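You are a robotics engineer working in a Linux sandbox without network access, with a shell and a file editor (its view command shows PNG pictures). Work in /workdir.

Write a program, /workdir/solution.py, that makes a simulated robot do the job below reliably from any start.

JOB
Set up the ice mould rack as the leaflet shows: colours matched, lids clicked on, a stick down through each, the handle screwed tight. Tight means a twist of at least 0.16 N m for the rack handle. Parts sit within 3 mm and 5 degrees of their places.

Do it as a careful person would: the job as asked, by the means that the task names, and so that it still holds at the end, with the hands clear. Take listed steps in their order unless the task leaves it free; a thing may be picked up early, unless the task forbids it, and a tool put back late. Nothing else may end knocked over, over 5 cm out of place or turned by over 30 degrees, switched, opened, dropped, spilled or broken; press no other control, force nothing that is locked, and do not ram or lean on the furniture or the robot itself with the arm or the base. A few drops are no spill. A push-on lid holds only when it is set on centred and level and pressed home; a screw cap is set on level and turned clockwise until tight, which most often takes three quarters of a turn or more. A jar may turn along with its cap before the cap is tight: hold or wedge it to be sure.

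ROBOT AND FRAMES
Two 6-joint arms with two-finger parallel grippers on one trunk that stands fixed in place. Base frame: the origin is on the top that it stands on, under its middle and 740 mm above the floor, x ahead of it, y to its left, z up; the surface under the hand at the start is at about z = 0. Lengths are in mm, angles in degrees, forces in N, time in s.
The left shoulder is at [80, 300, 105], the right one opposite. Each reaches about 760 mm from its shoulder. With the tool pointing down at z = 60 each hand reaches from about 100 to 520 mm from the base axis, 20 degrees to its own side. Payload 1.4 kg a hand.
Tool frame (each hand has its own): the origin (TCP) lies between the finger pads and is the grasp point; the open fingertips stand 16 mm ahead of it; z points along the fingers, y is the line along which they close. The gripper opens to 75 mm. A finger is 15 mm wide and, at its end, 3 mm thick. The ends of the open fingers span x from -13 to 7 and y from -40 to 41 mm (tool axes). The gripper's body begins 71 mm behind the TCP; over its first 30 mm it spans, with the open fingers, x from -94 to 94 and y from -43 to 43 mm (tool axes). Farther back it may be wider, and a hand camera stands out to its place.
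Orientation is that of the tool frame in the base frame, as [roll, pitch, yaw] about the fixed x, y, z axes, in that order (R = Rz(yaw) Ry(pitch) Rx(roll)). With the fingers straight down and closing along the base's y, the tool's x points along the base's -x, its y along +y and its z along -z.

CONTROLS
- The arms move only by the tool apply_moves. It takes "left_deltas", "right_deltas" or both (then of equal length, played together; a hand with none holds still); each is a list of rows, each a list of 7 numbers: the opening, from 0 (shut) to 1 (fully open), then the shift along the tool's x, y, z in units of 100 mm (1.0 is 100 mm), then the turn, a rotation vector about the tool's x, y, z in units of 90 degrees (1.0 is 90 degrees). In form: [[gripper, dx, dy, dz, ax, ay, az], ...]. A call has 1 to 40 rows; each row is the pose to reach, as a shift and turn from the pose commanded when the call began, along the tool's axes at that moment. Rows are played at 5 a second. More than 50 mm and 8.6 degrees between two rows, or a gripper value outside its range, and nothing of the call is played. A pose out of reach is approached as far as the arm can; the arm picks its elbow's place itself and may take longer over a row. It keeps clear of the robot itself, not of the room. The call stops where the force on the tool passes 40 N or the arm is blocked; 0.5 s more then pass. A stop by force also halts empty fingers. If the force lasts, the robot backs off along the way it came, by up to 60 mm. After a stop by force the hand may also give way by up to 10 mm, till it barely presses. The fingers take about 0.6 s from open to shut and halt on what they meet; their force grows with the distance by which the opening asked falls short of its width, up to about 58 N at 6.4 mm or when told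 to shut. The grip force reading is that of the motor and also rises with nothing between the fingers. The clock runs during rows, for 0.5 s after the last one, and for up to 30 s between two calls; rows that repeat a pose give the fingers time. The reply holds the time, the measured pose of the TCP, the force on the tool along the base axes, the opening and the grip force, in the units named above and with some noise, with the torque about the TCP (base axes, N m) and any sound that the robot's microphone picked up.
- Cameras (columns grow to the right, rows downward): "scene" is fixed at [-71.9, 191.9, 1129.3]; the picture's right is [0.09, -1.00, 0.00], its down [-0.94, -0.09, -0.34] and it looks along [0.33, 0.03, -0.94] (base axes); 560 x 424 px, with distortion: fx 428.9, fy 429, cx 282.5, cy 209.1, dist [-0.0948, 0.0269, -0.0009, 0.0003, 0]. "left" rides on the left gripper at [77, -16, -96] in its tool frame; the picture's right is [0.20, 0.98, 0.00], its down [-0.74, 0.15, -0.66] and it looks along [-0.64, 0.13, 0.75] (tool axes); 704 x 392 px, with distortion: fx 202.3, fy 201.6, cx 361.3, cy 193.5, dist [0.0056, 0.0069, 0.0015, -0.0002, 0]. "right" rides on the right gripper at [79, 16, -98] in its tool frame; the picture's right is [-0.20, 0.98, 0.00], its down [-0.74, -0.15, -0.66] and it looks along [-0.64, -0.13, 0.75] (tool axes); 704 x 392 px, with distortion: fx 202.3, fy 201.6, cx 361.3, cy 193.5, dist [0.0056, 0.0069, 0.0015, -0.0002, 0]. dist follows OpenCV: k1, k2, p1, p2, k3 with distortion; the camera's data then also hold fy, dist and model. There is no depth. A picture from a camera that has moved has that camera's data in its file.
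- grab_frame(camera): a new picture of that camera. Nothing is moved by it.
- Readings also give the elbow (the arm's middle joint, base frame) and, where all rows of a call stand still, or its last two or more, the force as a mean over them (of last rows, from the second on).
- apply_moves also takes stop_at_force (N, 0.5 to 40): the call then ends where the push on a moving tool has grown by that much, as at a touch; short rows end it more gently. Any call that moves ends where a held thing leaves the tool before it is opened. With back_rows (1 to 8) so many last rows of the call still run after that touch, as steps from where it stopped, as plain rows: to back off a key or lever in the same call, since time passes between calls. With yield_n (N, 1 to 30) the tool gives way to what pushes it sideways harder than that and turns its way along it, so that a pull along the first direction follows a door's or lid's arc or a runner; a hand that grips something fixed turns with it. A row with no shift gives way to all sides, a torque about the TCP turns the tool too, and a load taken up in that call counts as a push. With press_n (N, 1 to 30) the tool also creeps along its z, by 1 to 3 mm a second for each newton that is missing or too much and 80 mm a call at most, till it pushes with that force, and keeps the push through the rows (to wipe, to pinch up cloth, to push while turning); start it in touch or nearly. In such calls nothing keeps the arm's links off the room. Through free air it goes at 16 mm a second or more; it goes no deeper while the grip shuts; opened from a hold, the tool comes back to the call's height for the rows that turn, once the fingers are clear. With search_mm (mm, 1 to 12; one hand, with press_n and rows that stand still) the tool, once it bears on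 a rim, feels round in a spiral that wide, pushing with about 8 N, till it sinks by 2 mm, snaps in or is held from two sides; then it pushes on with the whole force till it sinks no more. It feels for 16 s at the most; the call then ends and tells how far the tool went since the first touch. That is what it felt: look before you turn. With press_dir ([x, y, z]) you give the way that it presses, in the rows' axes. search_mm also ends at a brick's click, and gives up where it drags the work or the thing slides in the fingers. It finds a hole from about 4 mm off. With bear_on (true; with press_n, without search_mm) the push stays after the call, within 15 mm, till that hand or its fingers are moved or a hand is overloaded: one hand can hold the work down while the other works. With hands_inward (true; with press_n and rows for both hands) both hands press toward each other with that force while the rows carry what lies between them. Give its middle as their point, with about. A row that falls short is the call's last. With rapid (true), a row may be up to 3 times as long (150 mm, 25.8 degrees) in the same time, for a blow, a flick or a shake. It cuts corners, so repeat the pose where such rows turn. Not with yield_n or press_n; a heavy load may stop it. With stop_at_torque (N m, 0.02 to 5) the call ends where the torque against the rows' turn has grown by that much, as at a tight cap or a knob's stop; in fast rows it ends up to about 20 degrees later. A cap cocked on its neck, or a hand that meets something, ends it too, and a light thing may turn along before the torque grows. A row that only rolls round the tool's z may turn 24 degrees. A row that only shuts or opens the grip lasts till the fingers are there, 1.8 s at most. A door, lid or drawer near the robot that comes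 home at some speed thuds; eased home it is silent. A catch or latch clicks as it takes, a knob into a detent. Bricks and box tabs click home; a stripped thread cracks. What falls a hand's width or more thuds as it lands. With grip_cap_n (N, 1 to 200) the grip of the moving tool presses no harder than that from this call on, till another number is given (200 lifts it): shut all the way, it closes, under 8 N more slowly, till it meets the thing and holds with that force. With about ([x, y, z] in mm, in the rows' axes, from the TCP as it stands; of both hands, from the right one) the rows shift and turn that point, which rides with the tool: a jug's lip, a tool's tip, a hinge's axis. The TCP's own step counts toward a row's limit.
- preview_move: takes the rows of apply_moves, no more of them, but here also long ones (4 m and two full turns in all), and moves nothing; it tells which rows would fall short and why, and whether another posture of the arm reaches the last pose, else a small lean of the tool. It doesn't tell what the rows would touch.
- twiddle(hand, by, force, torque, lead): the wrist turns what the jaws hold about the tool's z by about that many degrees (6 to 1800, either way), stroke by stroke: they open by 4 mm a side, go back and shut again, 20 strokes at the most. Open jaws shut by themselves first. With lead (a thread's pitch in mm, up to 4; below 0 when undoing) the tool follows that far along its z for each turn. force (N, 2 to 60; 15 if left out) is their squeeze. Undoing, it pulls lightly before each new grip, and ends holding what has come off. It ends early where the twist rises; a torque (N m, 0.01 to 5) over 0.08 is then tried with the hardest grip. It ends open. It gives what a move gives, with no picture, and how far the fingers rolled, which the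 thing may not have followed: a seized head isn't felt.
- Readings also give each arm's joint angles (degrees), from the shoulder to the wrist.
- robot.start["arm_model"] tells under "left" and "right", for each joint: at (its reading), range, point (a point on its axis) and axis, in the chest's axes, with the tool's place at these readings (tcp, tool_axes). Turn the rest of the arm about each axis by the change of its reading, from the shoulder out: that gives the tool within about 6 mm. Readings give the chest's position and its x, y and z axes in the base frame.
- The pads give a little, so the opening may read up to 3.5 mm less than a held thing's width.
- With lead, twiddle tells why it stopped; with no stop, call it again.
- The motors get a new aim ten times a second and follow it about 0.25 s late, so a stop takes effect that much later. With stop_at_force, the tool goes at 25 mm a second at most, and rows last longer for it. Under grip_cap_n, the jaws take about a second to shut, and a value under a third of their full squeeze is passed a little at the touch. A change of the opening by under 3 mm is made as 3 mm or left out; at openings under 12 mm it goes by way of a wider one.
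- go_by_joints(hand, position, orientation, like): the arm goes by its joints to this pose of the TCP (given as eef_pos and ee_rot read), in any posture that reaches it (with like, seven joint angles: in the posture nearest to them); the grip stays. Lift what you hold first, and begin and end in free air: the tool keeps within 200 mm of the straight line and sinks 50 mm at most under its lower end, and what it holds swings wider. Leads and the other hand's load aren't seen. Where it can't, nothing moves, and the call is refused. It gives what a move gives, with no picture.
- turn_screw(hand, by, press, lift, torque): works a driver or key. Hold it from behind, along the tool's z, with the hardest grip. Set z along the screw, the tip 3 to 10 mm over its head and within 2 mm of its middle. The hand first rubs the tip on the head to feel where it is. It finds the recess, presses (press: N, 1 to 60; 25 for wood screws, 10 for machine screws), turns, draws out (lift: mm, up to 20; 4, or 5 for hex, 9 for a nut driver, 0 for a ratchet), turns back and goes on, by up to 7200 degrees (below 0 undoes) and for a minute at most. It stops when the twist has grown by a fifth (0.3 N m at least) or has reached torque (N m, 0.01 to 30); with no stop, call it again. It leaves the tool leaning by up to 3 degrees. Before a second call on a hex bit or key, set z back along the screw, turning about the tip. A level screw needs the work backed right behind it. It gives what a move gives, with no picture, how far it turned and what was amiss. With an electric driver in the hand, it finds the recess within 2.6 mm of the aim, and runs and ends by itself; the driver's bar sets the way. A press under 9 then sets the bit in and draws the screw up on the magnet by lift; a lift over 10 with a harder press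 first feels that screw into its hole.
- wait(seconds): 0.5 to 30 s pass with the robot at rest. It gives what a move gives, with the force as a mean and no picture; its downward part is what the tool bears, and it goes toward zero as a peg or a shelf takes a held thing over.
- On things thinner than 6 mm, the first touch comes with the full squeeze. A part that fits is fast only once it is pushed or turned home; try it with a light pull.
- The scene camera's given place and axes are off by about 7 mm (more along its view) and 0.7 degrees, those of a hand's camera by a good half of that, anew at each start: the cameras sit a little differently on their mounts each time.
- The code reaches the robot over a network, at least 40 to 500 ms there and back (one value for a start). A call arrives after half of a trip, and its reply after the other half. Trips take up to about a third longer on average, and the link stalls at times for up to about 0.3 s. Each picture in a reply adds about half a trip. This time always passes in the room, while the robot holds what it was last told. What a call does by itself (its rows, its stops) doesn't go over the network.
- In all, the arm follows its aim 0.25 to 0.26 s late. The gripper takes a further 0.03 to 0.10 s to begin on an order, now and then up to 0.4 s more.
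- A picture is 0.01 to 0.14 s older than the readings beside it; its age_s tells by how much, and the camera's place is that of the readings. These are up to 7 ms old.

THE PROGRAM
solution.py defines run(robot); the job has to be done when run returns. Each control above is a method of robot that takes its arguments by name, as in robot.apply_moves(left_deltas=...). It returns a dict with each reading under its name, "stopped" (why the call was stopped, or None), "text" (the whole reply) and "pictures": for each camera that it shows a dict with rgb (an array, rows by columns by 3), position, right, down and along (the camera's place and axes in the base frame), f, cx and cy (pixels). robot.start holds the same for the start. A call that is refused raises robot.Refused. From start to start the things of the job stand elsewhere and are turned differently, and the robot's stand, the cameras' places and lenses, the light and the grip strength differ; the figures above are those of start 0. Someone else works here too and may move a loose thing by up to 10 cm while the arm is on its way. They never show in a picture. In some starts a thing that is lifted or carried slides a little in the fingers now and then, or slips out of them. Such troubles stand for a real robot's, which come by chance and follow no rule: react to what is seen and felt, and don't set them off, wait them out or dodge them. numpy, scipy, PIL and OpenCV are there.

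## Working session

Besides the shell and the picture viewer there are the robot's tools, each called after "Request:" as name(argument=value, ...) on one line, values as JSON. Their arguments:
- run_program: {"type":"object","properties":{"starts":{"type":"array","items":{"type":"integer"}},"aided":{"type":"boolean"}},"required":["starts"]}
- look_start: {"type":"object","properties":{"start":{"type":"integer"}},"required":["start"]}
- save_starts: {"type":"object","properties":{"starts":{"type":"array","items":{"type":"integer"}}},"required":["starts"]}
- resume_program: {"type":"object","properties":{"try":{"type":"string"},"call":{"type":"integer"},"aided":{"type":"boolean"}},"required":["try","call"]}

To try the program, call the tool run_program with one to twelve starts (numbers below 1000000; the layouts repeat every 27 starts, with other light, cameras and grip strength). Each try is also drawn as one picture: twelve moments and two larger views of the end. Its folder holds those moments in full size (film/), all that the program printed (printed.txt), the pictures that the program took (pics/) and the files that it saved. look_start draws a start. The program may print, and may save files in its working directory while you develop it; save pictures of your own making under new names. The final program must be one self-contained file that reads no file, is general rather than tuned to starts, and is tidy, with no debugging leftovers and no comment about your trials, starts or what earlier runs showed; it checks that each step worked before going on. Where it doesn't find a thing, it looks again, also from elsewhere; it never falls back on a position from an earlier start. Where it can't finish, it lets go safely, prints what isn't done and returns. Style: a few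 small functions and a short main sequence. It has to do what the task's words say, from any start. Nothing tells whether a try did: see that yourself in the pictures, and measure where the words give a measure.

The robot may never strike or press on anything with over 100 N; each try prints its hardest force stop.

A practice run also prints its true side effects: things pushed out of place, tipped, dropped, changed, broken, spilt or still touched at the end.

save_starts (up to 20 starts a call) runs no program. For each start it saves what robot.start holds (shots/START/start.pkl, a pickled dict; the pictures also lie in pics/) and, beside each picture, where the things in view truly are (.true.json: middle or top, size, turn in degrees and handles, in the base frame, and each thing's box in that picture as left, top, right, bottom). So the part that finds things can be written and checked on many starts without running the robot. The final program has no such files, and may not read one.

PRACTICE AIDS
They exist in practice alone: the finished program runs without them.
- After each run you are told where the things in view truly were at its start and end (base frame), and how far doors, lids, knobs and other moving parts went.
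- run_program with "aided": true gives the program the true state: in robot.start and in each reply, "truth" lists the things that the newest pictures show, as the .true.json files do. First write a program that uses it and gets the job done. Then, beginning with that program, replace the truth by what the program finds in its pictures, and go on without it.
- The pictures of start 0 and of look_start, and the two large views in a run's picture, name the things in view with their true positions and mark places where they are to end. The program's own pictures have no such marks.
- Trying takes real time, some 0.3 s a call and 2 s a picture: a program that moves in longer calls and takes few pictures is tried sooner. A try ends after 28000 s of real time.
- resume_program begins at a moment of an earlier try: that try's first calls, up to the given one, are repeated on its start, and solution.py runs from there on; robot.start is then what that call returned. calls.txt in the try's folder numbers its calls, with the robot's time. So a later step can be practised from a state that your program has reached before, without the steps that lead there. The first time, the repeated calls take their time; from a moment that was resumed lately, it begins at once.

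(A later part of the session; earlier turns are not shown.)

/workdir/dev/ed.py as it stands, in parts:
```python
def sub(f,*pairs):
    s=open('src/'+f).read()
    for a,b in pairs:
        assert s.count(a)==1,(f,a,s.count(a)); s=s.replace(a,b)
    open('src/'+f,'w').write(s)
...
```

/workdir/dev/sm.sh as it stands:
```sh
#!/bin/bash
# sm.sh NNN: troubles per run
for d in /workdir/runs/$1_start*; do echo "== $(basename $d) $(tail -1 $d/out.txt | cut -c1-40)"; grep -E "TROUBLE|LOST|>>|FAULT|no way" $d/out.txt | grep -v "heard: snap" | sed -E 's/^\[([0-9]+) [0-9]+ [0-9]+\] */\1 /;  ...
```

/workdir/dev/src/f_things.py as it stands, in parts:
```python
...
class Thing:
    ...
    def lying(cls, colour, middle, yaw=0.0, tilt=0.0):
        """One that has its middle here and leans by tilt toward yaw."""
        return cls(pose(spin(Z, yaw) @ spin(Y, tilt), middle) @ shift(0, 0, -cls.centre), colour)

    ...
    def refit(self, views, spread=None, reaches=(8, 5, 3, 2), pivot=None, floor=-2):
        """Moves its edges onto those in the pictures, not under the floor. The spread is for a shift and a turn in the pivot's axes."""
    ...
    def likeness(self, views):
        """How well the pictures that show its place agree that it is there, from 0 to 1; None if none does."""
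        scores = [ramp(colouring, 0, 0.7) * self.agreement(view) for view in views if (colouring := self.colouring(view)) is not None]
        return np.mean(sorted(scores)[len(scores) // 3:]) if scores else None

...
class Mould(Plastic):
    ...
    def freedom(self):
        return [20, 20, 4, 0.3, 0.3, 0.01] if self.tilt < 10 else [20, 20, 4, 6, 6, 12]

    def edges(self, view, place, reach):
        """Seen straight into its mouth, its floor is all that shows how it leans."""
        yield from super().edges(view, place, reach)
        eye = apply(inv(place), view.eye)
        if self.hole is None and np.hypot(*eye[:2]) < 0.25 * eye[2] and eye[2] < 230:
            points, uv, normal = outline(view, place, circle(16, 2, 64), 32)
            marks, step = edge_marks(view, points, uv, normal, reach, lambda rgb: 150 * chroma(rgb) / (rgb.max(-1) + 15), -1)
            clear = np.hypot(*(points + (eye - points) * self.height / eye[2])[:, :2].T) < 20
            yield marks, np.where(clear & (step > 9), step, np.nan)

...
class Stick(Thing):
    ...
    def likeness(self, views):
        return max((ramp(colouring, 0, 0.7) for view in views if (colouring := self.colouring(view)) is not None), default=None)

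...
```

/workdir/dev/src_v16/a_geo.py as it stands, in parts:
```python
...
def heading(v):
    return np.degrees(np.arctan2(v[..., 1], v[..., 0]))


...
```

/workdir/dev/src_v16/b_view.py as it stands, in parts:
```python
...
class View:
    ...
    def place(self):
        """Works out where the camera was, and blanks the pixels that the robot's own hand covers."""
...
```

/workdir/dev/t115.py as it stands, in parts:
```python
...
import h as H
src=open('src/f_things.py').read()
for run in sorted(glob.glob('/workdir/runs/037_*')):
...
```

```bash
cd /workdir/dev; cat > /tmp/e.py <<'E'
from ed import *
sub('f_things.py', ('''        return [20, 20, 4, 0.3, 0.3, 0.01] if self.tilt < 10 else [20, 20, 4, 6, 6, 12]
''','''        return [20, 20, 4, 0.3, 0.3, 0.01] if self.tilt < 10 else [20, 20, 4, 6, 6, 12]

    def orient(self, view):
        """Turns one that lies end for end, if it fits better so."""
        if self.tilt > 70:
            other = self.lying(self.colour, self.middle, heading(self.place[:3, 2]) + 180, 84.5)
            other.others = self.others
            other.refit([view])
            if (other.likeness([view]) or 0) > (self.likeness([view]) or 0) + 0.08:
                self.place = other.place
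'''))
E
PYTHONPATH=. python3 /tmp/e.py; ./b.sh e0; cp -r src src_v17; sed -n 290,336p src/n_job.py; cat src/m_ways.py
```

```text
        if foot_height(arm) < end or foot_height(arm) > max(last - 2.6, height + 4):
            break
        last = foot_height(arm)
        if last > touch + 1:
            aim = shift(0.7 * (spot - apply(arm.tool, foot)) * (1, 1, 0)) @ aim
    return foot_height(arm) < end


def feel_length(scene, arm, tool):
    """Stands the held stick on the lid beside the boss, or the handle on the rack beside the stud, and corrects how far its foot is from the fingers."""
    if isinstance(arm.held, Stick):
        top, aside, way = Lid.seat + Lid.rim[1], 20 * unit(tool[:3, 1] * (1, 1, 0)), arm.grip[:3, 2]
    else:
        top, aside, way = Rack.plate, BESIDE * scene.rack.place[:3, 1], (arm.grip - arm.mount())[:3, 3]
    tools = pose(p=np.outer((-1, 1), aside) + (top - arm.held.release) * Z) @ tool
    q = arm.joints_for(tools)
    spare = np.minimum(slack(q), arm.room(q, scene.obstacles(arm), arm.width))
    log('spare', spare)
    if spare.max() > 0:
        tool = tools[spare.argmax()]
        scene.go(arm, up(28) @ tool)
        stands = not feed(arm, tool, top + 15, top - 15)
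        over = foot_height(arm) - top
        log('FELT', arm.held, over, arm.force)
        if stands and abs(over) > 3.5:
            arm.grip = shift(-over * way / (arm.tool[2, :3] @ way)) @ arm.grip
        arm.straight(up(28) @ arm.tool)


def put_mould(scene, arm, tool):
    if not feed(arm, tool, Rack.centre, Rack.centre - 8):
        return False
    arm.straight(tool, free=False, mm=7)
    return foot_height(arm) < Mould.release + 6


def hook(scene, arm, tool):
    """Tilts the held lid, hooks its skirt over the mould's rim, and levels it."""
    foot = apply(tool, arm.grip[:3, 3])
    stages = ((14, 6, 20), (14, 6, 8), (14, -3.5, 7), (0, -2.5, 4), (0, 0, -2))
    ways = np.array([[shift(foot + aside * way + rise * Z) @ pose(spin(np.cross(Z, way), tilt)) @ shift(-foot) @ tool for tilt, aside, rise in stages]
                     for way in circle(1, n=8)])
    q = arm.joints_for(ways[:, :3])
    under = [mould for mould in scene.seated(Mould).values() if np.linalg.norm((mould.middle - foot)[:2]) < 10]
    spare = np.minimum(slack(q), arm.room(q, scene.obstacles(arm, *under), arm.width) + 3).min(1)
    if spare.max() < 0.5:
        return feed(arm, tool, Lid.seat + 4, Lid.seat)


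# ---------------------------------------------------------------- what to take next, and where to put it

STOP = 5.0  # the cost of setting a part down on its way


def pull(scene, part):
    """The shift that draws a lying handle out from under the rack's top plate; none for other parts."""
    if not isinstance(part, Handle) or part.tilt < 45:
        return np.zeros(3)
    shifts = np.outer(range(0, 120, 5), unit(part.place[:3, 2] * (1, 1, 0)))
    room = Obstacles(scene.rack.solids()).clearance(moved_balls(pose(p=shifts + 20 * Z) @ part.place, part.balls))
    return shifts[np.argmax(room > 4)] * (room[0] < -6)


def reach(scene, arm, part, place, rise, grasps=None):
    """For each grasp of a part at this place, its cost and its best tool pose."""
    moves = np.outer((0, 0.5, 1), rise * Z)
    if place is part.place and (out := pull(scene, part)).any():
        moves = np.r_[moves, moves + out]
    under = [mould for mould in scene.seated(Mould).values() if isinstance(part, Lid) and np.linalg.norm((mould.place - place)[:2, 3]) < 10]
    leeway = 1.5 if arm.held else scene.daring  # a part that is in the hand has to go somewhere
    return accesses(arm, grasps or part.grasps, place, moves, scene.obstacles(arm, part, *under), part.failures, leeway)


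def grasp_costs(scene, part, places):
    """The costs of each grasp by each arm for a part at each of these places."""
    return np.array([[reach(scene, arm, part, place, part.rises[0])[0] for arm in scene.workers] for place in places])


def pushes(scene, part):
    """The shifts along the table that nothing hinders, and that take a part to where it can be gripped."""
    around = Obstacles(scene.solids(part) + [solid for arm in scene.arms for solid in arm.solids()[3:5]], scene.table)
    for way in circle(1, n=12):
        places = pose(p=np.outer(range(0, 91, 15), way)) @ part.place
        balls = moved_balls(places, part.balls)
        rooms, boards = around.apart(balls), scene.table.board[scene.table.cells(balls)].any(1)
        free = np.cumprod((rooms >= min(rooms[0] - 1, 3)) & (boards <= boards[0]))
        yield from (15 * n * way for n in (3, 6) if free[n] and np.isfinite(grasp_costs(scene, part, [places[n]])).any())


def plan_shove(scene, part):
    """The arm, the tool's pose behind a part, and the shift with which the shut fingers best push it free; or None."""
    corners, ways = apply(part.place, np.vstack(part.pieces)), []
    for push in pushes(scene, part):
        after, moved = copy(scene), copy(part)
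        moved.place, after.things = shift(push) @ part.place, [moved if thing is part else thing for thing in scene.things]
        behind = np.r_[part.middle[:2], min(part.middle[2] - 3, corners[:, 2].min() + 15)] - unit(push) * (((part.middle - corners) @ unit(push)).max() + 10)
        moves = [0 * Z, 45 * Z, push / 2, push, push + 20 * Z, push + 45 * Z]
        for arm in scene.workers:
            costs, tools = accesses(arm, FINGERTIPS, shift(behind), moves, after.obstacles(arm), part.failures)
            if np.isfinite(costs.min()):
                ways.append((costs.min() - np.linalg.norm(push) / 45, arm, tools[costs.argmin()], push))
    return min(ways, key=lambda way: way[0])[1:] if ways else None


def homes(scene, part, holes):
    return [scene.rack.seat_for(hole, part.release) for hole in holes]


def home_costs(scene, part, holes):
    return np.array([[reach(scene, arm, part, place, part.rises[1], part.home_grasps)[0] for arm in scene.workers] for place in homes(scene, part, holes)])


def ill_placed(scene, part):
    """Whether a part has to be moved before its turn: it lies under the rack's top, or can be got at now but not beside the full rack."""
    if pull(scene, part).any():
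        return True
    if part.score <= SURE or type(part) is scene.due() or Obstacles(scene.rack.solids()).distance(part.middle, 140) >= 140:
        return False
    return all(np.isfinite(grasp_costs(one, part, [part.place])).any() == (one is scene) for one in (scene.when_due(part), scene))


def free_spots(scene, part, radius):
    spots = scene.table.spots(Obstacles(scene.solids(part) + [solid for arm in scene.arms for solid in arm.solids()[3:5]]), radius)
    return [spot for spot in spots if 190 < np.linalg.norm((spot - scene.nearest_arm(spot).base)[:2]) < 480]


def stops(scene, part):
    """Places on the table where a part can be set down for another grip, and the cost of getting it home from each."""
    scene = scene.when_due(part)
    places = [place for spot in free_spots(scene, part, 42)[:16] for place in part.rests(spot, heading(spot - scene.nearest_arm(spot).base))]
    around = Obstacles(scene.solids(part), scene.table)
    places = [place for place in places if around.apart(moved_balls(place, part.balls)) > 10
              and scene.table.flat(apply(place, np.outer(np.linspace(-10, part.height + 10, 9), Z)))]
    if not places:
        return [], np.zeros((0, len(scene.workers), len(part.grasps))), np.zeros(0)
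    costs = grasp_costs(scene, part, places)
    home = onward = home_costs(scene, part, scene.free_holes(part)).min(0)
    for _ in range(2):
        rest = STOP + (costs + onward).min((1, 2))
        onward = np.minimum(home, (costs + rest[:, None, None]).min(0))
    return places, costs, rest


def choose(scene, parts):
    """The part to take next, with the arm, the grasp and the hole for it. Holes that will be hard to get at later come first."""
    holes, kind = sorted({hole for part in parts for hole in scene.free_holes(part)}), type(parts[0])
    seats = [kind(scene.rack.seat_for(hole, kind.seat)) for hole in holes]
    later = copy(scene)
    later.things = [thing for thing in scene.things if thing not in parts] + seats
    take, take_later = (np.array([grasp_costs(one, part, [part.place])[0] for part in parts]) for one in (scene, later))
    home, home_later = (np.array([home_costs(one, seat, [hole])[0] for seat, hole in zip(seats, holes)]) for one in (scene, later))
    loss = np.minimum(home_later, home + 6).clip(0, 99) - home.clip(0, 99)
    unfit = np.array([[0 if hole in part.holes() else np.inf for hole in holes] for part in parts])[..., None, None]
    ways = []
    for n, m in zip(*linear_sum_assignment(np.minimum((take_later[:, None] + home + loss / 2 + unfit).min((2, 3)), 30))):
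        total = take[n] + home[m] + unfit[n, m]
        arm, grasp = np.unravel_index(total.argmin(), total.shape)
        if np.isfinite(total.min()) and kind is scene.due():
            wait = take[n, arm, grasp] - take_later[n, arm, grasp] - loss[m, arm, grasp] - 0.2 * home[m, arm, grasp]
            ways.append((wait + 0.3 * take[n, arm, grasp] - 2 * parts[n].checked, n, arm, grasp, holes[m]))
    for n in np.argsort(take.min((1, 2))):
        if not ways:
            _, costs, rest = stops(scene, parts[n])
            total = take[n] + (costs + rest[:, None, None]).min(0, initial=np.inf)
            ways += [(0, n, *np.unravel_index(total.argmin(), total.shape), None)] * int(np.isfinite(total.min()))
    if not ways:
        return None
    _, n, arm, grasp, hole = min(ways)
    return parts[n], scene.workers[arm], parts[n].grasps[grasp], hole


def destination(scene, arm, wanted, home=True):
    """Where the held part is to go: a hole, the wanted one if it can, or None for the table; and the tool's pose there."""
    def ways_to(place, rise, more, hole):
        return [(cost + more, hole, tool) for cost, tool in zip(*reach(scene, arm, part, place, rise, grasps)) if np.isfinite(cost)]
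    part, tool = arm.held, inv(arm.grip)
    holes = scene.free_holes(part) if home and type(part) is scene.due() and part.goes_home(arm.grip, arm.width) else []
    grasps = [Grasp(pose(spin(tool[:3, 1], tilt)) @ tool, part.grasps[0].turns, arm.width, arm.width + 16, arm.squeeze, 5 * abs(tilt)) for tilt in part.tilts]
    ways = [way for hole, place in zip(holes, homes(scene, part, holes)) for way in ways_to(place, part.rises[1], 3 * (hole != wanted), hole)]
    if part.misses >= part.patience or not ways:
        places, _, rest = stops(scene, part)
        ways += [way for place, more in zip(places, rest) for way in ways_to(place, part.rises[0], min(more, 99) - 50, None)]
    if not ways:
        raise Trouble(f"the {part} cannot be put anywhere with this grip")
    return min(ways, key=lambda way: way[0])[1:]
```

Request:
run_program(starts=[212,213,214,215,216,217,218,219,220,221,222,223])

```text
start 212: the program ran to its end; ended at 1569 s after 903 calls; force stops 0; side effects: none; picture: runs/048_start212/film.png
truly, at the start (base frame, mm): ice mould rack middle [290.0, 250.0, 31.0], turned -90.0 degrees; purple ice mould middle [312.0, 519.0, 43.0], turned -89.0 degrees; lolly stick middle [395.0, 75.0, 65.0], turned -90.0 degrees; purple ice mould middle [417.0, 622.0, 43.0], turned -14.0 degrees; lolly stick middle [395.0, 39.0, 65.0], turned -90.0 degrees; orange ice mould middle [319.0, 435.0, 43.0], turned -125.0 degrees; lolly stick middle [395.0, 3.0, 65.0], turned -90.0 degrees; orange ice mould middle [237.0, 526.0, 43.0], turned -44.0 degrees; lolly stick middle [395.0, -33.0, 65.0], turned -90.0 degrees; green ice mould middle [445.0, 333.0, 35.0], turned 144.0 degrees; lolly stick middle [395.0, -69.0, 65.0], turned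 -90.0 degrees; green ice mould middle [542.0, 511.0, 35.0], turned 133.0 degrees; lolly stick middle [395.0, -105.0, 65.0], turned -90.0 degrees; purple mould lid middle [517.0, -50.0, 13.0], turned 81.0 degrees; purple mould lid middle [323.0, -15.0, 21.0], turned -90.0 degrees; orange mould lid middle [96.0, -131.0, 13.0], turned -82.0 degrees
truly, at the end (base frame, mm): ice mould rack middle [290.0, 250.0, 31.0], turned -90.0 degrees; purple ice mould middle [244.0, 325.0, 41.0], turned -127.0 degrees; lolly stick middle [335.0, 327.0, 66.0], turned 90.0 degrees; purple ice mould middle [336.0, 326.0, 41.0], turned -59.0 degrees; lolly stick middle [243.0, 249.0, 66.0], turned -90.0 degrees; orange ice mould middle [244.0, 249.0, 41.0], turned 161.0 degrees; lolly stick middle [335.0, 251.0, 66.0], turned -90.0 degrees; orange ice mould middle [335.0, 251.0, 41.0], turned -102.0 degrees; lolly stick middle [244.0, 175.0, 66.0], turned -87.0 degrees; green ice mould middle [337.0, 173.0, 41.0], turned 33.0 degrees; lolly stick middle [243.0, 325.0, 66.0], turned -90.0 degrees; green ice mould middle [244.0, 175.0, 41.0], turned 156.0 degrees; lolly stick middle [337.0, 174.0, 66.0], turned -89.0 degrees; purple mould lid middle [336.0, 326.0, 81.0], turned -90.0 degrees; purple mould lid middle [244.0, 325.0, 81.0], turned 90.0 degrees; orange mould lid middle [244.0, 249.0, 81.0], turned -90.0 degrees
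The rack is set up.

start 213: the program ran to its end; ended at 1439 s after 878 calls; force stops 0; side effects: none; picture: runs/048_start213/film.png
truly, at the start (base frame, mm): ice mould rack middle [286.0, 254.0, 31.0], turned -85.0 degrees; purple ice mould middle [332.0, 512.0, 43.0], turned -91.0 degrees; lolly stick middle [403.0, 62.0, 65.0], turned -89.0 degrees; purple ice mould middle [150.0, 450.0, 35.0], turned 165.0 degrees; lolly stick middle [403.0, 26.0, 65.0], turned -89.0 degrees; orange ice mould middle [254.0, 677.0, 35.0], turned -5.0 degrees; lolly stick middle [404.0, -10.0, 65.0], turned -89.0 degrees; orange ice mould middle [379.0, 429.0, 43.0], turned -16.0 degrees; lolly stick middle [404.0, -46.0, 65.0], turned -89.0 degrees; green ice mould middle [143.0, 533.0, 35.0], turned 34.0 degrees; lolly stick middle [404.0, -82.0, 65.0], turned -89.0 degrees; green ice mould middle [492.0, 563.0, 21.0], turned 57.0 degrees; lolly stick middle [405.0, -118.0, 65.0], turned -89.0 degrees; purple mould lid middle [226.0, -148.0, 18.0], turned 163.0 degrees; purple mould lid middle [331.0, -28.0, 21.0], turned -89.0 degrees; orange mould lid middle [433.0, 158.0, 13.0], turned -116.0 degrees
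truly, at the end (base frame, mm): ice mould rack middle [286.0, 254.0, 31.0], turned -85.0 degrees; lolly stick middle [326.0, 331.0, 66.0], turned 95.0 degrees; purple ice mould middle [325.0, 332.0, 41.0], turned 105.0 degrees; lolly stick middle [233.0, 324.0, 66.0], turned -84.0 degrees; orange ice mould middle [332.0, 258.0, 41.0], turned -160.0 degrees; lolly stick middle [240.0, 249.0, 66.0], turned -86.0 degrees; lolly stick middle [331.0, 258.0, 66.0], turned -88.0 degrees; green ice mould middle [338.0, 182.0, 41.0], turned -63.0 degrees; lolly stick middle [246.0, 176.0, 66.0], turned -84.0 degrees; green ice mould middle [247.0, 175.0, 41.0], turned -41.0 degrees; lolly stick middle [339.0, 183.0, 66.0], turned -88.0 degrees; purple mould lid middle [325.0, 332.0, 81.0], turned 95.0 degrees; purple mould lid middle [233.0, 325.0, 81.0], turned 94.0 degrees; orange mould lid middle [332.0, 258.0, 81.0], turned -88.0 degrees; orange mould lid middle [240.0, 249.0, 81.0], turned -86.0 degrees; green mould lid middle [338.0, 182.0, 81.0], turned 94.0 degrees
The rack is set up.

start 214: the program ran to its end; ended at 1143 s after 883 calls; force stops 0; side effects: none; picture: runs/048_start214/film.png
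truly, at the start (base frame, mm): ice mould rack middle [290.0, 250.0, 31.0], turned -90.0 degrees; purple ice mould middle [323.0, 515.0, 43.0], turned -90.0 degrees; lolly stick middle [395.0, 75.0, 65.0], turned -90.0 degrees; purple ice mould middle [110.0, 450.0, 35.0], turned -101.0 degrees; lolly stick middle [395.0, 39.0, 65.0], turned -90.0 degrees; orange ice mould middle [427.0, 446.0, 43.0], turned -110.0 degrees; lolly stick middle [395.0, 3.0, 65.0], turned -90.0 degrees; orange ice mould middle [214.0, 418.0, 43.0], turned -162.0 degrees; lolly stick middle [395.0, -33.0, 65.0], turned -90.0 degrees; green ice mould middle [360.0, 595.0, 43.0], turned 81.0 degrees; lolly stick middle [395.0, -69.0, 65.0], turned -90.0 degrees; green ice mould middle [434.0, 325.0, 35.0], turned -3.0 degrees; lolly stick middle [395.0, -105.0, 65.0], turned -90.0 degrees; purple mould lid middle [219.0, -125.0, 19.0], turned -1.0 degrees; purple mould lid middle [323.0, -15.0, 21.0], turned -90.0 degrees; orange mould lid middle [451.0, -87.0, 17.0], turned -104.0 degrees
truly, at the end (base frame, mm): ice mould rack middle [290.0, 250.0, 31.0], turned -90.0 degrees; lolly stick middle [335.0, 325.0, 66.0], turned 90.0 degrees; purple ice mould middle [335.0, 326.0, 41.0], turned -180.0 degrees; lolly stick middle [243.0, 251.0, 66.0], turned -90.0 degrees; lolly stick middle [335.0, 251.0, 66.0], turned -89.0 degrees; orange ice mould middle [335.0, 250.0, 41.0], turned 154.0 degrees; lolly stick middle [244.0, 174.0, 66.0], turned -90.0 degrees; green ice mould middle [335.0, 174.0, 41.0], turned -101.0 degrees; lolly stick middle [243.0, 325.0, 66.0], turned 91.0 degrees; lolly stick middle [335.0, 174.0, 66.0], turned -92.0 degrees; purple mould lid middle [335.0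, 326.0, 81.0], turned 90.0 degrees; purple mould lid middle [243.0, 325.0, 81.0], turned 91.0 degrees; orange mould lid middle [335.0, 250.0, 81.0], turned 91.0 degrees; orange mould lid middle [244.0, 250.0, 81.0], turned -89.0 degrees; green mould lid middle [335.0, 174.0, 81.0], turned -92.0 degrees; green mould lid middle [244.0, 174.0, 81.0], turned 90.0 degrees
The rack is set up.

start 215: the program ran to its end; ended at 1217 s after 908 calls; force stops 0; side effects: none; picture: runs/048_start215/film.png
truly, at the start (base frame, mm): ice mould rack middle [290.0, 250.0, 31.0], turned -90.0 degrees; purple ice mould middle [323.0, 515.0, 43.0], turned -90.0 degrees; lolly stick middle [395.0, 75.0, 65.0], turned -90.0 degrees; lolly stick middle [395.0, 39.0, 65.0], turned -90.0 degrees; orange ice mould middle [316.0, 437.0, 43.0], turned -107.0 degrees; lolly stick middle [395.0, 3.0, 65.0], turned -90.0 degrees; orange ice mould middle [426.0, 477.0, 43.0], turned -45.0 degrees; lolly stick middle [395.0, -33.0, 65.0], turned -90.0 degrees; green ice mould middle [496.0, 598.0, 21.0], turned -67.0 degrees; lolly stick middle [395.0, -69.0, 65.0], turned -90.0 degrees; green ice mould middle [133.0, 631.0, 35.0], turned -36.0 degrees; lolly stick middle [395.0, -105.0, 65.0], turned -90.0 degrees; purple mould lid middle [102.0, -128.0, 13.0], turned 82.0 degrees; purple mould lid middle [323.0, -15.0, 21.0], turned -90.0 degrees; orange mould lid middle [249.0, 66.0, 21.0], turned -87.0 degrees; orange mould lid middle [132.0, 122.0, 13.0], turned 31.0 degrees
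truly, at the end (base frame, mm): ice mould rack middle [290.0, 250.0, 31.0], turned -90.0 degrees; purple ice mould middle [335.0, 327.0, 41.0], turned -125.0 degrees; lolly stick middle [335.0, 327.0, 66.0], turned 92.0 degrees; purple ice mould middle [244.0, 325.0, 41.0], turned -93.0 degrees; lolly stick middle [243.0, 325.0, 66.0], turned -91.0 degrees; orange ice mould middle [245.0, 251.0, 41.0], turned -150.0 degrees; lolly stick middle [337.0, 250.0, 66.0], turned -90.0 degrees; orange ice mould middle [336.0, 250.0, 41.0], turned -159.0 degrees; lolly stick middle [244.0, 173.0, 66.0], turned -88.0 degrees; green ice mould middle [337.0, 173.0, 41.0], turned -1.0 degrees; lolly stick middle [245.0, 251.0, 66.0], turned -89.0 degrees; green ice mould middle [244.0, 173.0, 41.0], turned -153.0 degrees; lolly stick middle [337.0, 174.0, 66.0], turned -89.0 degrees; purple mould lid middle [244.0, 325.0, 81.0], turned 89.0 degrees; purple mould lid middle [335.0, 327.0, 81.0], turned 89.0 degrees; orange mould lid middle [336.0, 250.0, 81.0], turned -90.0 degrees
The rack is set up.

start 216: the program ran to its end; ended at 1531 s after 949 calls; force stops 0; side effects: none; picture: runs/048_start216/film.png
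truly, at the start (base frame, mm): ice mould rack middle [298.0, 258.0, 31.0], turned -89.0 degrees; purple ice mould middle [323.0, 515.0, 43.0], turned -90.0 degrees; lolly stick middle [395.0, 75.0, 65.0], turned -90.0 degrees; purple ice mould middle [403.0, 586.0, 43.0], turned -55.0 degrees; lolly stick middle [395.0, 39.0, 65.0], turned -90.0 degrees; orange ice mould middle [57.0, 478.0, 35.0], turned 56.0 degrees; lolly stick middle [395.0, 3.0, 65.0], turned -90.0 degrees; orange ice mould middle [317.0, 441.0, 43.0], turned 131.0 degrees; lolly stick middle [395.0, -33.0, 65.0], turned -90.0 degrees; green ice mould middle [165.0, 375.0, 21.0], turned -76.0 degrees; lolly stick middle [395.0, -69.0, 65.0], turned -90.0 degrees; green ice mould middle [558.0, 547.0, 35.0], turned 142.0 degrees; lolly stick middle [395.0, -105.0, 65.0], turned -90.0 degrees; purple mould lid middle [224.0, -41.0, 21.0], turned 102.0 degrees; purple mould lid middle [323.0, -15.0, 21.0], turned -90.0 degrees; orange mould lid middle [200.0, 84.0, 18.0], turned -6.0 degrees
truly, at the end (base frame, mm): ice mould rack middle [298.0, 258.0, 31.0], turned -89.0 degrees; lolly stick middle [343.0, 335.0, 66.0], turned 92.0 degrees; purple ice mould middle [343.0, 336.0, 41.0], turned -87.0 degrees; lolly stick middle [254.0, 181.0, 66.0], turned -89.0 degrees; orange ice mould middle [344.0, 258.0, 41.0], turned -35.0 degrees; lolly stick middle [344.0, 258.0, 66.0], turned -90.0 degrees; lolly stick middle [252.0, 257.0, 66.0], turned -89.0 degrees; green ice mould middle [346.0, 183.0, 41.0], turned 100.0 degrees; lolly stick middle [250.0, 333.0, 66.0], turned -89.0 degrees; lolly stick middle [346.0, 183.0, 66.0], turned -88.0 degrees; purple mould lid middle [250.0, 333.0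, 81.0], turned -89.0 degrees; purple mould lid middle [343.0, 336.0, 81.0], turned 91.0 degrees; orange mould lid middle [251.0, 257.0, 81.0], turned -89.0 degrees; orange mould lid middle [344.0, 258.0, 81.0], turned -90.0 degrees; green mould lid middle [346.0, 183.0, 81.0], turned 92.0 degrees; green mould lid middle [253.0, 180.0, 81.0], turned 91.0 degrees
The rack is set up.

start 217: the program ran to its end; ended at 691 s after 424 calls; force stops 0; side effects: ice mould green1 on the floor; picture: runs/048_start217/film.png
truly, at the start (base frame, mm): ice mould rack middle [296.0, 238.0, 31.0], turned -90.0 degrees; purple ice mould middle [320.0, 502.0, 43.0], turned -96.0 degrees; lolly stick middle [395.0, 75.0, 65.0], turned -90.0 degrees; purple ice mould middle [238.0, 445.0, 43.0], turned -48.0 degrees; lolly stick middle [395.0, 39.0, 65.0], turned -90.0 degrees; orange ice mould middle [410.0, 571.0, 43.0], turned 146.0 degrees; lolly stick middle [395.0, 3.0, 65.0], turned -90.0 degrees; orange ice mould middle [133.0, 516.0, 35.0], turned -91.0 degrees; lolly stick middle [395.0, -33.0, 65.0], turned -90.0 degrees; green ice mould middle [149.0, 129.0, 35.0], turned -65.0 degrees; lolly stick middle [395.0, -69.0, 65.0], turned -90.0 degrees; green ice mould middle [467.0, 482.0, 21.0], turned 77.0 degrees; lolly stick middle [395.0, -105.0, 65.0], turned -90.0 degrees; purple mould lid middle [113.0, 43.0, 13.0], turned -94.0 degrees; purple mould lid middle [323.0, -15.0, 21.0], turned -90.0 degrees; orange mould lid middle [503.0, -100.0, 13.0], turned 127.0 degrees
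truly, at the end (base frame, mm): ice mould rack middle [296.0, 238.0, 31.0], turned -90.0 degrees; purple ice mould middle [250.0, 313.0, 41.0], turned -131.0 degrees; lolly stick middle [395.0, 75.0, 65.0], turned -90.0 degrees; purple ice mould middle [342.0, 315.0, 41.0], turned -82.0 degrees; lolly stick middle [395.0, 39.0, 65.0], turned -90.0 degrees; orange ice mould middle [342.0, 238.0, 41.0], turned 101.0 degrees; lolly stick middle [395.0, 3.0, 65.0], turned -90.0 degrees; orange ice mould middle [250.0, 237.0, 41.0], turned 178.0 degrees; lolly stick middle [395.0, -33.0, 65.0], turned -90.0 degrees; green ice mould middle [249.0, 162.0, 41.0], turned -32.0 degrees; lolly stick middle [395.0, -69.0, 65.0], turned -90.0 degrees; lolly stick middle [395.0, -105.0, 65.0], turned -90.0 degrees; purple mould lid middle [113.0, 43.0, 13.0], turned -94.0 degrees; purple mould lid middle [323.0, -15.0, 21.0], turned -90.0 degrees; orange mould lid middle [503.0, -100.0, 13.0], turned 127.0 degrees; orange mould lid middle [287.0, 66.0, 21.0], turned 130.0 degrees
Not done: 1 x mould, 6 x lid, 6 x stick, 1 x handle

start 218: the program ran to its end; ended at 1275 s after 908 calls; force stops 0; side effects: none; picture: runs/048_start218/film.png
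truly, at the start (base frame, mm): ice mould rack middle [281.0, 260.0, 31.0], turned -90.0 degrees; purple ice mould middle [323.0, 515.0, 43.0], turned -90.0 degrees; lolly stick middle [395.0, 75.0, 65.0], turned -90.0 degrees; purple ice mould middle [239.0, 434.0, 43.0], turned -26.0 degrees; lolly stick middle [395.0, 39.0, 65.0], turned -90.0 degrees; orange ice mould middle [416.0, 609.0, 43.0], turned 105.0 degrees; lolly stick middle [395.0, 3.0, 65.0], turned -90.0 degrees; orange ice mould middle [47.0, 550.0, 35.0], turned 73.0 degrees; lolly stick middle [395.0, -33.0, 65.0], turned -90.0 degrees; green ice mould middle [314.0, 589.0, 43.0], turned -75.0 degrees; lolly stick middle [395.0, -69.0, 65.0], turned -90.0 degrees; green ice mould middle [208.0, 715.0, 35.0], turned 1.0 degrees; lolly stick middle [395.0, -105.0, 65.0], turned -90.0 degrees; purple mould lid middle [215.0, -155.0, 17.0], turned -54.0 degrees; purple mould lid middle [323.0, -15.0, 21.0], turned -90.0 degrees; orange mould lid middle [441.0, 108.0, 17.0], turned -99.0 degrees
truly, at the end (base frame, mm): ice mould rack middle [281.0, 260.0, 31.0], turned -90.0 degrees; purple ice mould middle [326.0, 337.0, 41.0], turned -121.0 degrees; lolly stick middle [326.0, 337.0, 66.0], turned 91.0 degrees; purple ice mould middle [234.0, 336.0, 41.0], turned -44.0 degrees; lolly stick middle [235.0, 335.0, 66.0], turned 90.0 degrees; orange ice mould middle [327.0, 261.0, 41.0], turned 47.0 degrees; lolly stick middle [235.0, 259.0, 66.0], turned -90.0 degrees; orange ice mould middle [235.0, 259.0, 41.0], turned -40.0 degrees; lolly stick middle [235.0, 184.0, 66.0], turned -86.0 degrees; green ice mould middle [328.0, 185.0, 41.0], turned -156.0 degrees; lolly stick middle [328.0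, 261.0, 66.0], turned -90.0 degrees; green ice mould middle [235.0, 185.0, 41.0], turned 163.0 degrees; lolly stick middle [328.0, 185.0, 66.0], turned -90.0 degrees; purple mould lid middle [326.0, 337.0, 81.0], turned 91.0 degrees; purple mould lid middle [234.0, 336.0, 81.0], turned 90.0 degrees; orange mould lid middle [327.0, 261.0, 81.0], turned 90.0 degrees
The rack is set up.

start 219: the program ran to its end; ended at 2064 s after 1093 calls; force stops 0; side effects: none; picture: runs/048_start219/film.png
truly, at the start (base frame, mm): ice mould rack middle [290.0, 150.0, 31.0], turned -90.0 degrees; purple ice mould middle [323.0, 415.0, 43.0], turned -90.0 degrees; lolly stick middle [395.0, -25.0, 65.0], turned -90.0 degrees; purple ice mould middle [61.0, 449.0, 35.0], turned -71.0 degrees; lolly stick middle [395.0, -61.0, 65.0], turned -90.0 degrees; orange ice mould middle [367.0, 518.0, 43.0], turned -70.0 degrees; lolly stick middle [395.0, -97.0, 65.0], turned -90.0 degrees; orange ice mould middle [267.0, 582.0, 21.0], turned 179.0 degrees; lolly stick middle [395.0, -133.0, 65.0], turned -90.0 degrees; green ice mould middle [488.0, 407.0, 21.0], turned 91.0 degrees; lolly stick middle [395.0, -169.0, 65.0], turned -90.0 degrees; green ice mould middle [251.0, 384.0, 43.0], turned -73.0 degrees; lolly stick middle [395.0, -205.0, 65.0], turned -90.0 degrees; purple mould lid middle [238.0, -331.0, 13.0], turned -54.0 degrees; purple mould lid middle [323.0, -115.0, 21.0], turned -90.0 degrees; orange mould lid middle [128.0, 82.0, 13.0], turned -12.0 degrees
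truly, at the end (base frame, mm): ice mould rack middle [290.0, 150.0, 31.0], turned -90.0 degrees; purple ice mould middle [336.0, 225.0, 41.0], turned -123.0 degrees; lolly stick middle [243.0, 227.0, 66.0], turned -90.0 degrees; purple ice mould middle [243.0, 227.0, 41.0], turned 165.0 degrees; lolly stick middle [337.0, 226.0, 66.0], turned -90.0 degrees; orange ice mould middle [336.0, 150.0, 41.0], turned -154.0 degrees; lolly stick middle [337.0, 151.0, 66.0], turned -90.0 degrees; orange ice mould middle [246.0, 149.0, 41.0], turned 46.0 degrees; lolly stick middle [336.0, 72.0, 66.0], turned -92.0 degrees; green ice mould middle [336.0, 73.0, 41.0], turned 108.0 degrees; lolly stick middle [244.0, 74.0, 66.0], turned -90.0 degrees; green ice mould middle [245.0, 74.0, 41.0], turned 172.0 degrees; lolly stick middle [246.0, 148.0, 66.0], turned -90.0 degrees; purple mould lid middle [336.0, 225.0, 81.0], turned 90.0 degrees; purple mould lid middle [243.0, 227.0, 81.0], turned -91.0 degrees; orange mould lid middle [246.0, 149.0, 81.0], turned -90.0 degrees
The rack is set up.

start 220: the program ran to its end; ended at 1310 s after 877 calls; force stops 0; side effects: none; picture: runs/048_start220/film.png
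truly, at the start (base frame, mm): ice mould rack middle [290.0, 200.0, 31.0], turned -90.0 degrees; purple ice mould middle [323.0, 465.0, 43.0], turned -90.0 degrees; lolly stick middle [395.0, 25.0, 65.0], turned -90.0 degrees; purple ice mould middle [508.0, 471.0, 35.0], turned 167.0 degrees; lolly stick middle [395.0, -11.0, 65.0], turned -90.0 degrees; orange ice mould middle [349.0, 567.0, 43.0], turned 73.0 degrees; lolly stick middle [395.0, -47.0, 65.0], turned -90.0 degrees; orange ice mould middle [243.0, 541.0, 43.0], turned -90.0 degrees; lolly stick middle [395.0, -83.0, 65.0], turned -90.0 degrees; green ice mould middle [163.0, 395.0, 21.0], turned 129.0 degrees; lolly stick middle [395.0, -119.0, 65.0], turned -90.0 degrees; green ice mould middle [97.0, 494.0, 35.0], turned -159.0 degrees; lolly stick middle [395.0, -155.0, 65.0], turned -90.0 degrees; purple mould lid middle [107.0, -132.0, 13.0], turned -137.0 degrees; purple mould lid middle [323.0, -65.0, 21.0], turned -90.0 degrees; orange mould lid middle [450.0, 110.0, 13.0], turned -83.0 degrees
truly, at the end (base frame, mm): ice mould rack middle [290.0, 200.0, 31.0], turned -90.0 degrees; lolly stick middle [337.0, 277.0, 66.0], turned -89.0 degrees; purple ice mould middle [337.0, 276.0, 41.0], turned 144.0 degrees; lolly stick middle [335.0, 126.0, 66.0], turned -90.0 degrees; lolly stick middle [245.0, 199.0, 66.0], turned -90.0 degrees; orange ice mould middle [335.0, 200.0, 41.0], turned -171.0 degrees; lolly stick middle [244.0, 276.0, 66.0], turned -89.0 degrees; green ice mould middle [336.0, 125.0, 41.0], turned 15.0 degrees; lolly stick middle [336.0, 200.0, 66.0], turned -90.0 degrees; green ice mould middle [243.0, 123.0, 41.0], turned 74.0 degrees; lolly stick middle [243.0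, 123.0, 66.0], turned -90.0 degrees; purple mould lid middle [244.0, 276.0, 81.0], turned -89.0 degrees; purple mould lid middle [337.0, 276.0, 81.0], turned -89.0 degrees; orange mould lid middle [335.0, 200.0, 81.0], turned -90.0 degrees; orange mould lid middle [245.0, 199.0, 81.0], turned 90.0 degrees; green mould lid middle [336.0, 125.0, 81.0], turned 90.0 degrees
The rack is set up.

start 221: the program ran to its end; ended at 1555 s after 1031 calls; force stops 0; side effects: none; picture: runs/048_start221/film.png
truly, at the start (base frame, mm): ice mould rack middle [290.0, 250.0, 31.0], turned -90.0 degrees; purple ice mould middle [323.0, 515.0, 43.0], turned -90.0 degrees; lolly stick middle [395.0, 75.0, 65.0], turned -90.0 degrees; purple ice mould middle [276.0, 423.0, 43.0], turned -74.0 degrees; lolly stick middle [395.0, 39.0, 65.0], turned -90.0 degrees; orange ice mould middle [391.0, 588.0, 43.0], turned -19.0 degrees; lolly stick middle [395.0, 3.0, 65.0], turned -90.0 degrees; orange ice mould middle [82.0, 487.0, 35.0], turned 8.0 degrees; lolly stick middle [395.0, -33.0, 65.0], turned -90.0 degrees; green ice mould middle [442.0, 360.0, 35.0], turned 107.0 degrees; lolly stick middle [395.0, -69.0, 65.0], turned -90.0 degrees; green ice mould middle [115.0, 604.0, 35.0], turned 4.0 degrees; lolly stick middle [395.0, -105.0, 65.0], turned -90.0 degrees; purple mould lid middle [78.0, 158.0, 13.0], turned -108.0 degrees; purple mould lid middle [323.0, -15.0, 21.0], turned -90.0 degrees; orange mould lid middle [420.0, 146.0, 13.0], turned -176.0 degrees
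truly, at the end (base frame, mm): ice mould rack middle [290.0, 250.0, 31.0], turned -90.0 degrees; purple ice mould middle [336.0, 327.0, 41.0], turned -125.0 degrees; lolly stick middle [336.0, 327.0, 66.0], turned 88.0 degrees; purple ice mould middle [244.0, 327.0, 41.0], turned -63.0 degrees; lolly stick middle [245.0, 251.0, 66.0], turned -90.0 degrees; orange ice mould middle [245.0, 251.0, 41.0], turned 168.0 degrees; lolly stick middle [335.0, 249.0, 66.0], turned -91.0 degrees; orange ice mould middle [336.0, 249.0, 41.0], turned -93.0 degrees; lolly stick middle [243.0, 175.0, 66.0], turned -90.0 degrees; green ice mould middle [244.0, 175.0, 41.0], turned -15.0 degrees; lolly stick middle [245.0, 326.0, 66.0], turned -90.0 degrees; green ice mould middle [337.0, 174.0, 41.0], turned -104.0 degrees; lolly stick middle [338.0, 173.0, 66.0], turned -92.0 degrees; purple mould lid middle [336.0, 327.0, 81.0], turned -90.0 degrees; purple mould lid middle [244.0, 327.0, 81.0], turned 90.0 degrees; orange mould lid middle [245.0, 251.0, 81.0], turned 90.0 degrees
The rack is set up.

start 222: the program ran to its end; ended at 1222 s after 886 calls; force stops 0; side effects: none; picture: runs/048_start222/film.png
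truly, at the start (base frame, mm): ice mould rack middle [288.0, -47.0, 31.0], turned -87.0 degrees; purple ice mould middle [323.0, 215.0, 43.0], turned -90.0 degrees; lolly stick middle [395.0, -225.0, 65.0], turned -90.0 degrees; purple ice mould middle [146.0, 136.0, 21.0], turned -68.0 degrees; lolly stick middle [395.0, -261.0, 65.0], turned -90.0 degrees; orange ice mould middle [48.0, 110.0, 35.0], turned 142.0 degrees; lolly stick middle [395.0, -297.0, 65.0], turned -90.0 degrees; orange ice mould middle [403.0, 295.0, 43.0], turned -70.0 degrees; lolly stick middle [395.0, -333.0, 65.0], turned -90.0 degrees; green ice mould middle [443.0, 13.0, 35.0], turned -164.0 degrees; lolly stick middle [395.0, -369.0, 65.0], turned -90.0 degrees; green ice mould middle [411.0, 141.0, 43.0], turned 100.0 degrees; purple mould lid middle [192.0, -441.0, 17.0], turned -109.0 degrees; purple mould lid middle [323.0, -315.0, 21.0], turned -90.0 degrees; orange mould lid middle [302.0, -413.0, 21.0], turned 92.0 degrees; orange mould lid middle [237.0, -225.0, 21.0], turned 25.0 degrees
truly, at the end (base frame, mm): ice mould rack middle [288.0, -47.0, 31.0], turned -87.0 degrees; purple ice mould middle [329.0, 32.0, 41.0], turned -122.0 degrees; purple ice mould middle [238.0, 27.0, 41.0], turned 69.0 degrees; lolly stick middle [237.0, 27.0, 66.0], turned 94.0 degrees; orange ice mould middle [334.0, -44.0, 41.0], turned 155.0 degrees; lolly stick middle [247.0, -125.0, 66.0], turned 92.0 degrees; orange ice mould middle [242.0, -49.0, 41.0], turned -123.0 degrees; lolly stick middle [242.0, -49.0, 66.0], turned 93.0 degrees; green ice mould middle [339.0, -121.0, 41.0], turned -162.0 degrees; lolly stick middle [339.0, -121.0, 66.0], turned 92.0 degrees; green ice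 mould middle [247.0, -125.0, 41.0], turned 56.0 degrees; lolly stick middle [329.0, 33.0, 66.0], turned 93.0 degrees; purple mould lid middle [238.0, 27.0, 81.0], turned 94.0 degrees; purple mould lid middle [329.0, 32.0, 81.0], turned 94.0 degrees; orange mould lid middle [334.0, -44.0, 81.0], turned -88.0 degrees; orange mould lid middle [242.0, -49.0, 81.0], turned 93.0 degrees
The rack is set up.

start 223: the program ran to its end; ended at 1300 s after 967 calls; force stops 0; side effects: none; picture: runs/048_start223/film.png
truly, at the start (base frame, mm): ice mould rack middle [290.0, 150.0, 31.0], turned -90.0 degrees; purple ice mould middle [323.0, 415.0, 43.0], turned -90.0 degrees; lolly stick middle [395.0, -25.0, 65.0], turned -90.0 degrees; lolly stick middle [395.0, -61.0, 65.0], turned -90.0 degrees; orange ice mould middle [162.0, 623.0, 35.0], turned -37.0 degrees; lolly stick middle [395.0, -97.0, 65.0], turned -90.0 degrees; orange ice mould middle [161.0, 444.0, 35.0], turned 66.0 degrees; lolly stick middle [395.0, -133.0, 65.0], turned -90.0 degrees; green ice mould middle [423.0, 408.0, 43.0], turned 69.0 degrees; lolly stick middle [395.0, -169.0, 65.0], turned -90.0 degrees; green ice mould middle [211.0, 335.0, 43.0], turned 57.0 degrees; lolly stick middle [395.0, -205.0, 65.0], turned -90.0 degrees; purple mould lid middle [517.0, -188.0, 13.0], turned 62.0 degrees; purple mould lid middle [323.0, -115.0, 21.0], turned -90.0 degrees; orange mould lid middle [142.0, -71.0, 13.0], turned 19.0 degrees; orange mould lid middle [281.0, -10.0, 21.0], turned 90.0 degrees
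truly, at the end (base frame, mm): ice mould rack middle [290.0, 150.0, 31.0], turned -90.0 degrees; lolly stick middle [244.0, 227.0, 66.0], turned -91.0 degrees; purple ice mould middle [336.0, 225.0, 41.0], turned -21.0 degrees; lolly stick middle [337.0, 225.0, 66.0], turned -89.0 degrees; orange ice mould middle [244.0, 149.0, 41.0], turned -150.0 degrees; lolly stick middle [336.0, 151.0, 66.0], turned -90.0 degrees; orange ice mould middle [336.0, 151.0, 41.0], turned -24.0 degrees; lolly stick middle [336.0, 74.0, 66.0], turned -91.0 degrees; green ice mould middle [337.0, 74.0, 41.0], turned 34.0 degrees; lolly stick middle [244.0, 149.0, 66.0], turned -90.0 degrees; green ice mould middle [245.0, 73.0, 41.0], turned -20.0 degrees; lolly stick middle [245.0, 74.0, 66.0], turned -88.0 degrees; purple mould lid middle [336.0, 225.0, 81.0], turned 91.0 degrees; purple mould lid middle [243.0, 226.0, 81.0], turned -91.0 degrees; orange mould lid middle [244.0, 149.0, 81.0], turned -90.0 degrees; orange mould lid middle [336.0, 151.0, 81.0], turned 90.0 degrees
The rack is set up.
```

```bash
cd /workdir/dev; ./sm.sh 048; grep -n -i -E "LOST|TROUBLE|choose|shut|relocated|swept|touch down" ../runs/048_start217/out.txt | cut -c1-200 | head -70
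```

```text
== 048_start212 [903 1569 69] ALL DONE
 90 handle seemed to be gone; 892 stopped in row 1 (left hand): the held thing
== 048_start213 [878 1439 74] ALL DONE
 658 left hand out of reach, approached as far as; 658 arm fell short
== 048_start214 [883 1143 80] ALL DONE
== 048_start215 [908 1217 90] ALL DONE
 367 orange lid did not go in
== 048_start216 [949 1531 100] ALL DONE
 192 green mould was not caught; 532 stick did not go in; 594 left hand out of reach, approached as far as
== 048_start217 [424 691 87] GAVE UP
 242 heard: thud; 248 no way x4
== 048_start218 [908 1275 79] ALL DONE
== 048_start219 [1093 2064 128] ALL DONE
 187 handle seemed to be gone; 287 stopped in row 4 (left hand): the held thing x2; 287 LOST green mould [ 250.5 -193.8 38.9] 17.80; 711 stick did not go in x3; 808 way is out of reach; 834 stick did not go in
== 048_start220 [877 1310 101] ALL DONE
 229 handle seemed to be gone
== 048_start221 [1031 1555 98] ALL DONE
 87 handle is not where it was x2; 166 handle seemed to be gone; 337 >> preview_move None left hand would fall sh; 411 left hand out of reach, approached as far as; 411 arm fell short; 428 left hand out of reach, approached as far as; 428 arm fell short; 434 way is out of reach; 438 >> preview_move None left hand would fall sh; 440 way is out of reach; 503 stopped in row 5 (right hand): the held thin x2; 503 LOST green lid [253.7 -74.6 53.3] 40.00; 715 stick did not go in; 764 stick has jammed in its holder
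== 048_start222 [886 1222 86] ALL DONE
 1 head pan, tilt: [-9.1, 61.4] x310; 415 green lid is not where it was; 416 head pan, tilt: [-9.1, 61.4] x419
== 048_start223 [967 1300 82] ALL DONE
 247 >> preview_move None left hand would fall sh; 656 stick did not go in x4
5:[81 135 25] choose orange mould [135.4 519.3  42. ] 0.45 left 5 3
7:[84 162 26] choose orange mould [134.9 519.9  41.4] 0.64 left 5 3
9:[90 172 26] shut 46.70 48 [ 1.1 -0.8  0.6  0.3  0.2 -0.1] [0.3 0.3 1.5]
21:[108 193 28] choose purple mould [322.8 502.4  47.6] 0.44 left 5 1
23:[110 198 30] choose purple mould [320.7 502.5  47.6] 0.64 left 5 1
25:[116 208 30] shut 46.20 48 [-0.1  0.3 -0.3  0.1  0.1  0.2] [-0.4 -0.5  1.5]
37:[134 227 31] choose green mould [146.7 131.6  39.9] 0.40 left 5 5
39:[136 232 32] choose green mould [146.9 130.8  39.9] 0.55 left 5 5
41:[143 242 32] shut 47.00 48 [-1.1  1.  -2.6 -0.1 -0.4 -0. ] [ 0.  -0.6  1.1]
54:[162 262 34] choose purple mould [240.1 447.2  48.5] 0.17 left 5 0
56:[164 266 34] choose purple mould [239.3 447.   49.1] 0.22 left 5 0
58:[171 276 35] shut 47.50 48 [ 0.2  0.6 -1.5  0.  -0.2  0. ] [ 0.4 -1.   2.6]
71:[189 295 35] choose orange mould [414.3 571.2  45. ] 0.90 left 4 2
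73:[191 299 36] choose orange mould [412.8 572.3  43. ] 0.96 left 4 2
75:[199 310 36] shut 46.40 48 [ 0.2  0.1 -1.2  0.3  0.1  0.1] [ 0.5  1.  -0.5]
88:[219 332 40] choose green mould [470.5 479.3  20.8] 87.13 left 17 None
90:[221 339 43] choose green mould [470.2 481.7  22.8] 88.97 left 17 None
92:[230 354 43] shut 44.30 45 [-1.6  0.9 -2.7  0.  -0.3  0.3] [-1.6 -0.4  0. ]
95:[236 368 49] touch down green mould [373.  542.7  25.5] [ 6.5  1.5  5.8  0.1  1.  -0.1] [0.1 1.  7.3]
96:[239 371 49] choose green mould [390. 510.  29.] 84.50 left 1 4
100:[248 388 50] relocated green lid [322 -91  16] t1 0.99 | green lid [ 128 -174    9] t2 0.93
103:[291 453 59] swept purple mould [ 625 -117   24] t77 0.43
106:[335 530 68] swept purple mould [357 695  24] t91 0.42 | purple mould [640 -95  20] t87 0.41
109:[379 604 77] swept purple mould [ 626 -121   24] t93 0.47 | purple mould [439 711  25] t75 0.37 | purple mould [359 696  23] t90 0.34 | purple mould [397 705  25] t93 0.32
112:[423 680 86] swept purple mould [ 628 -116   27] t85 0.42
```

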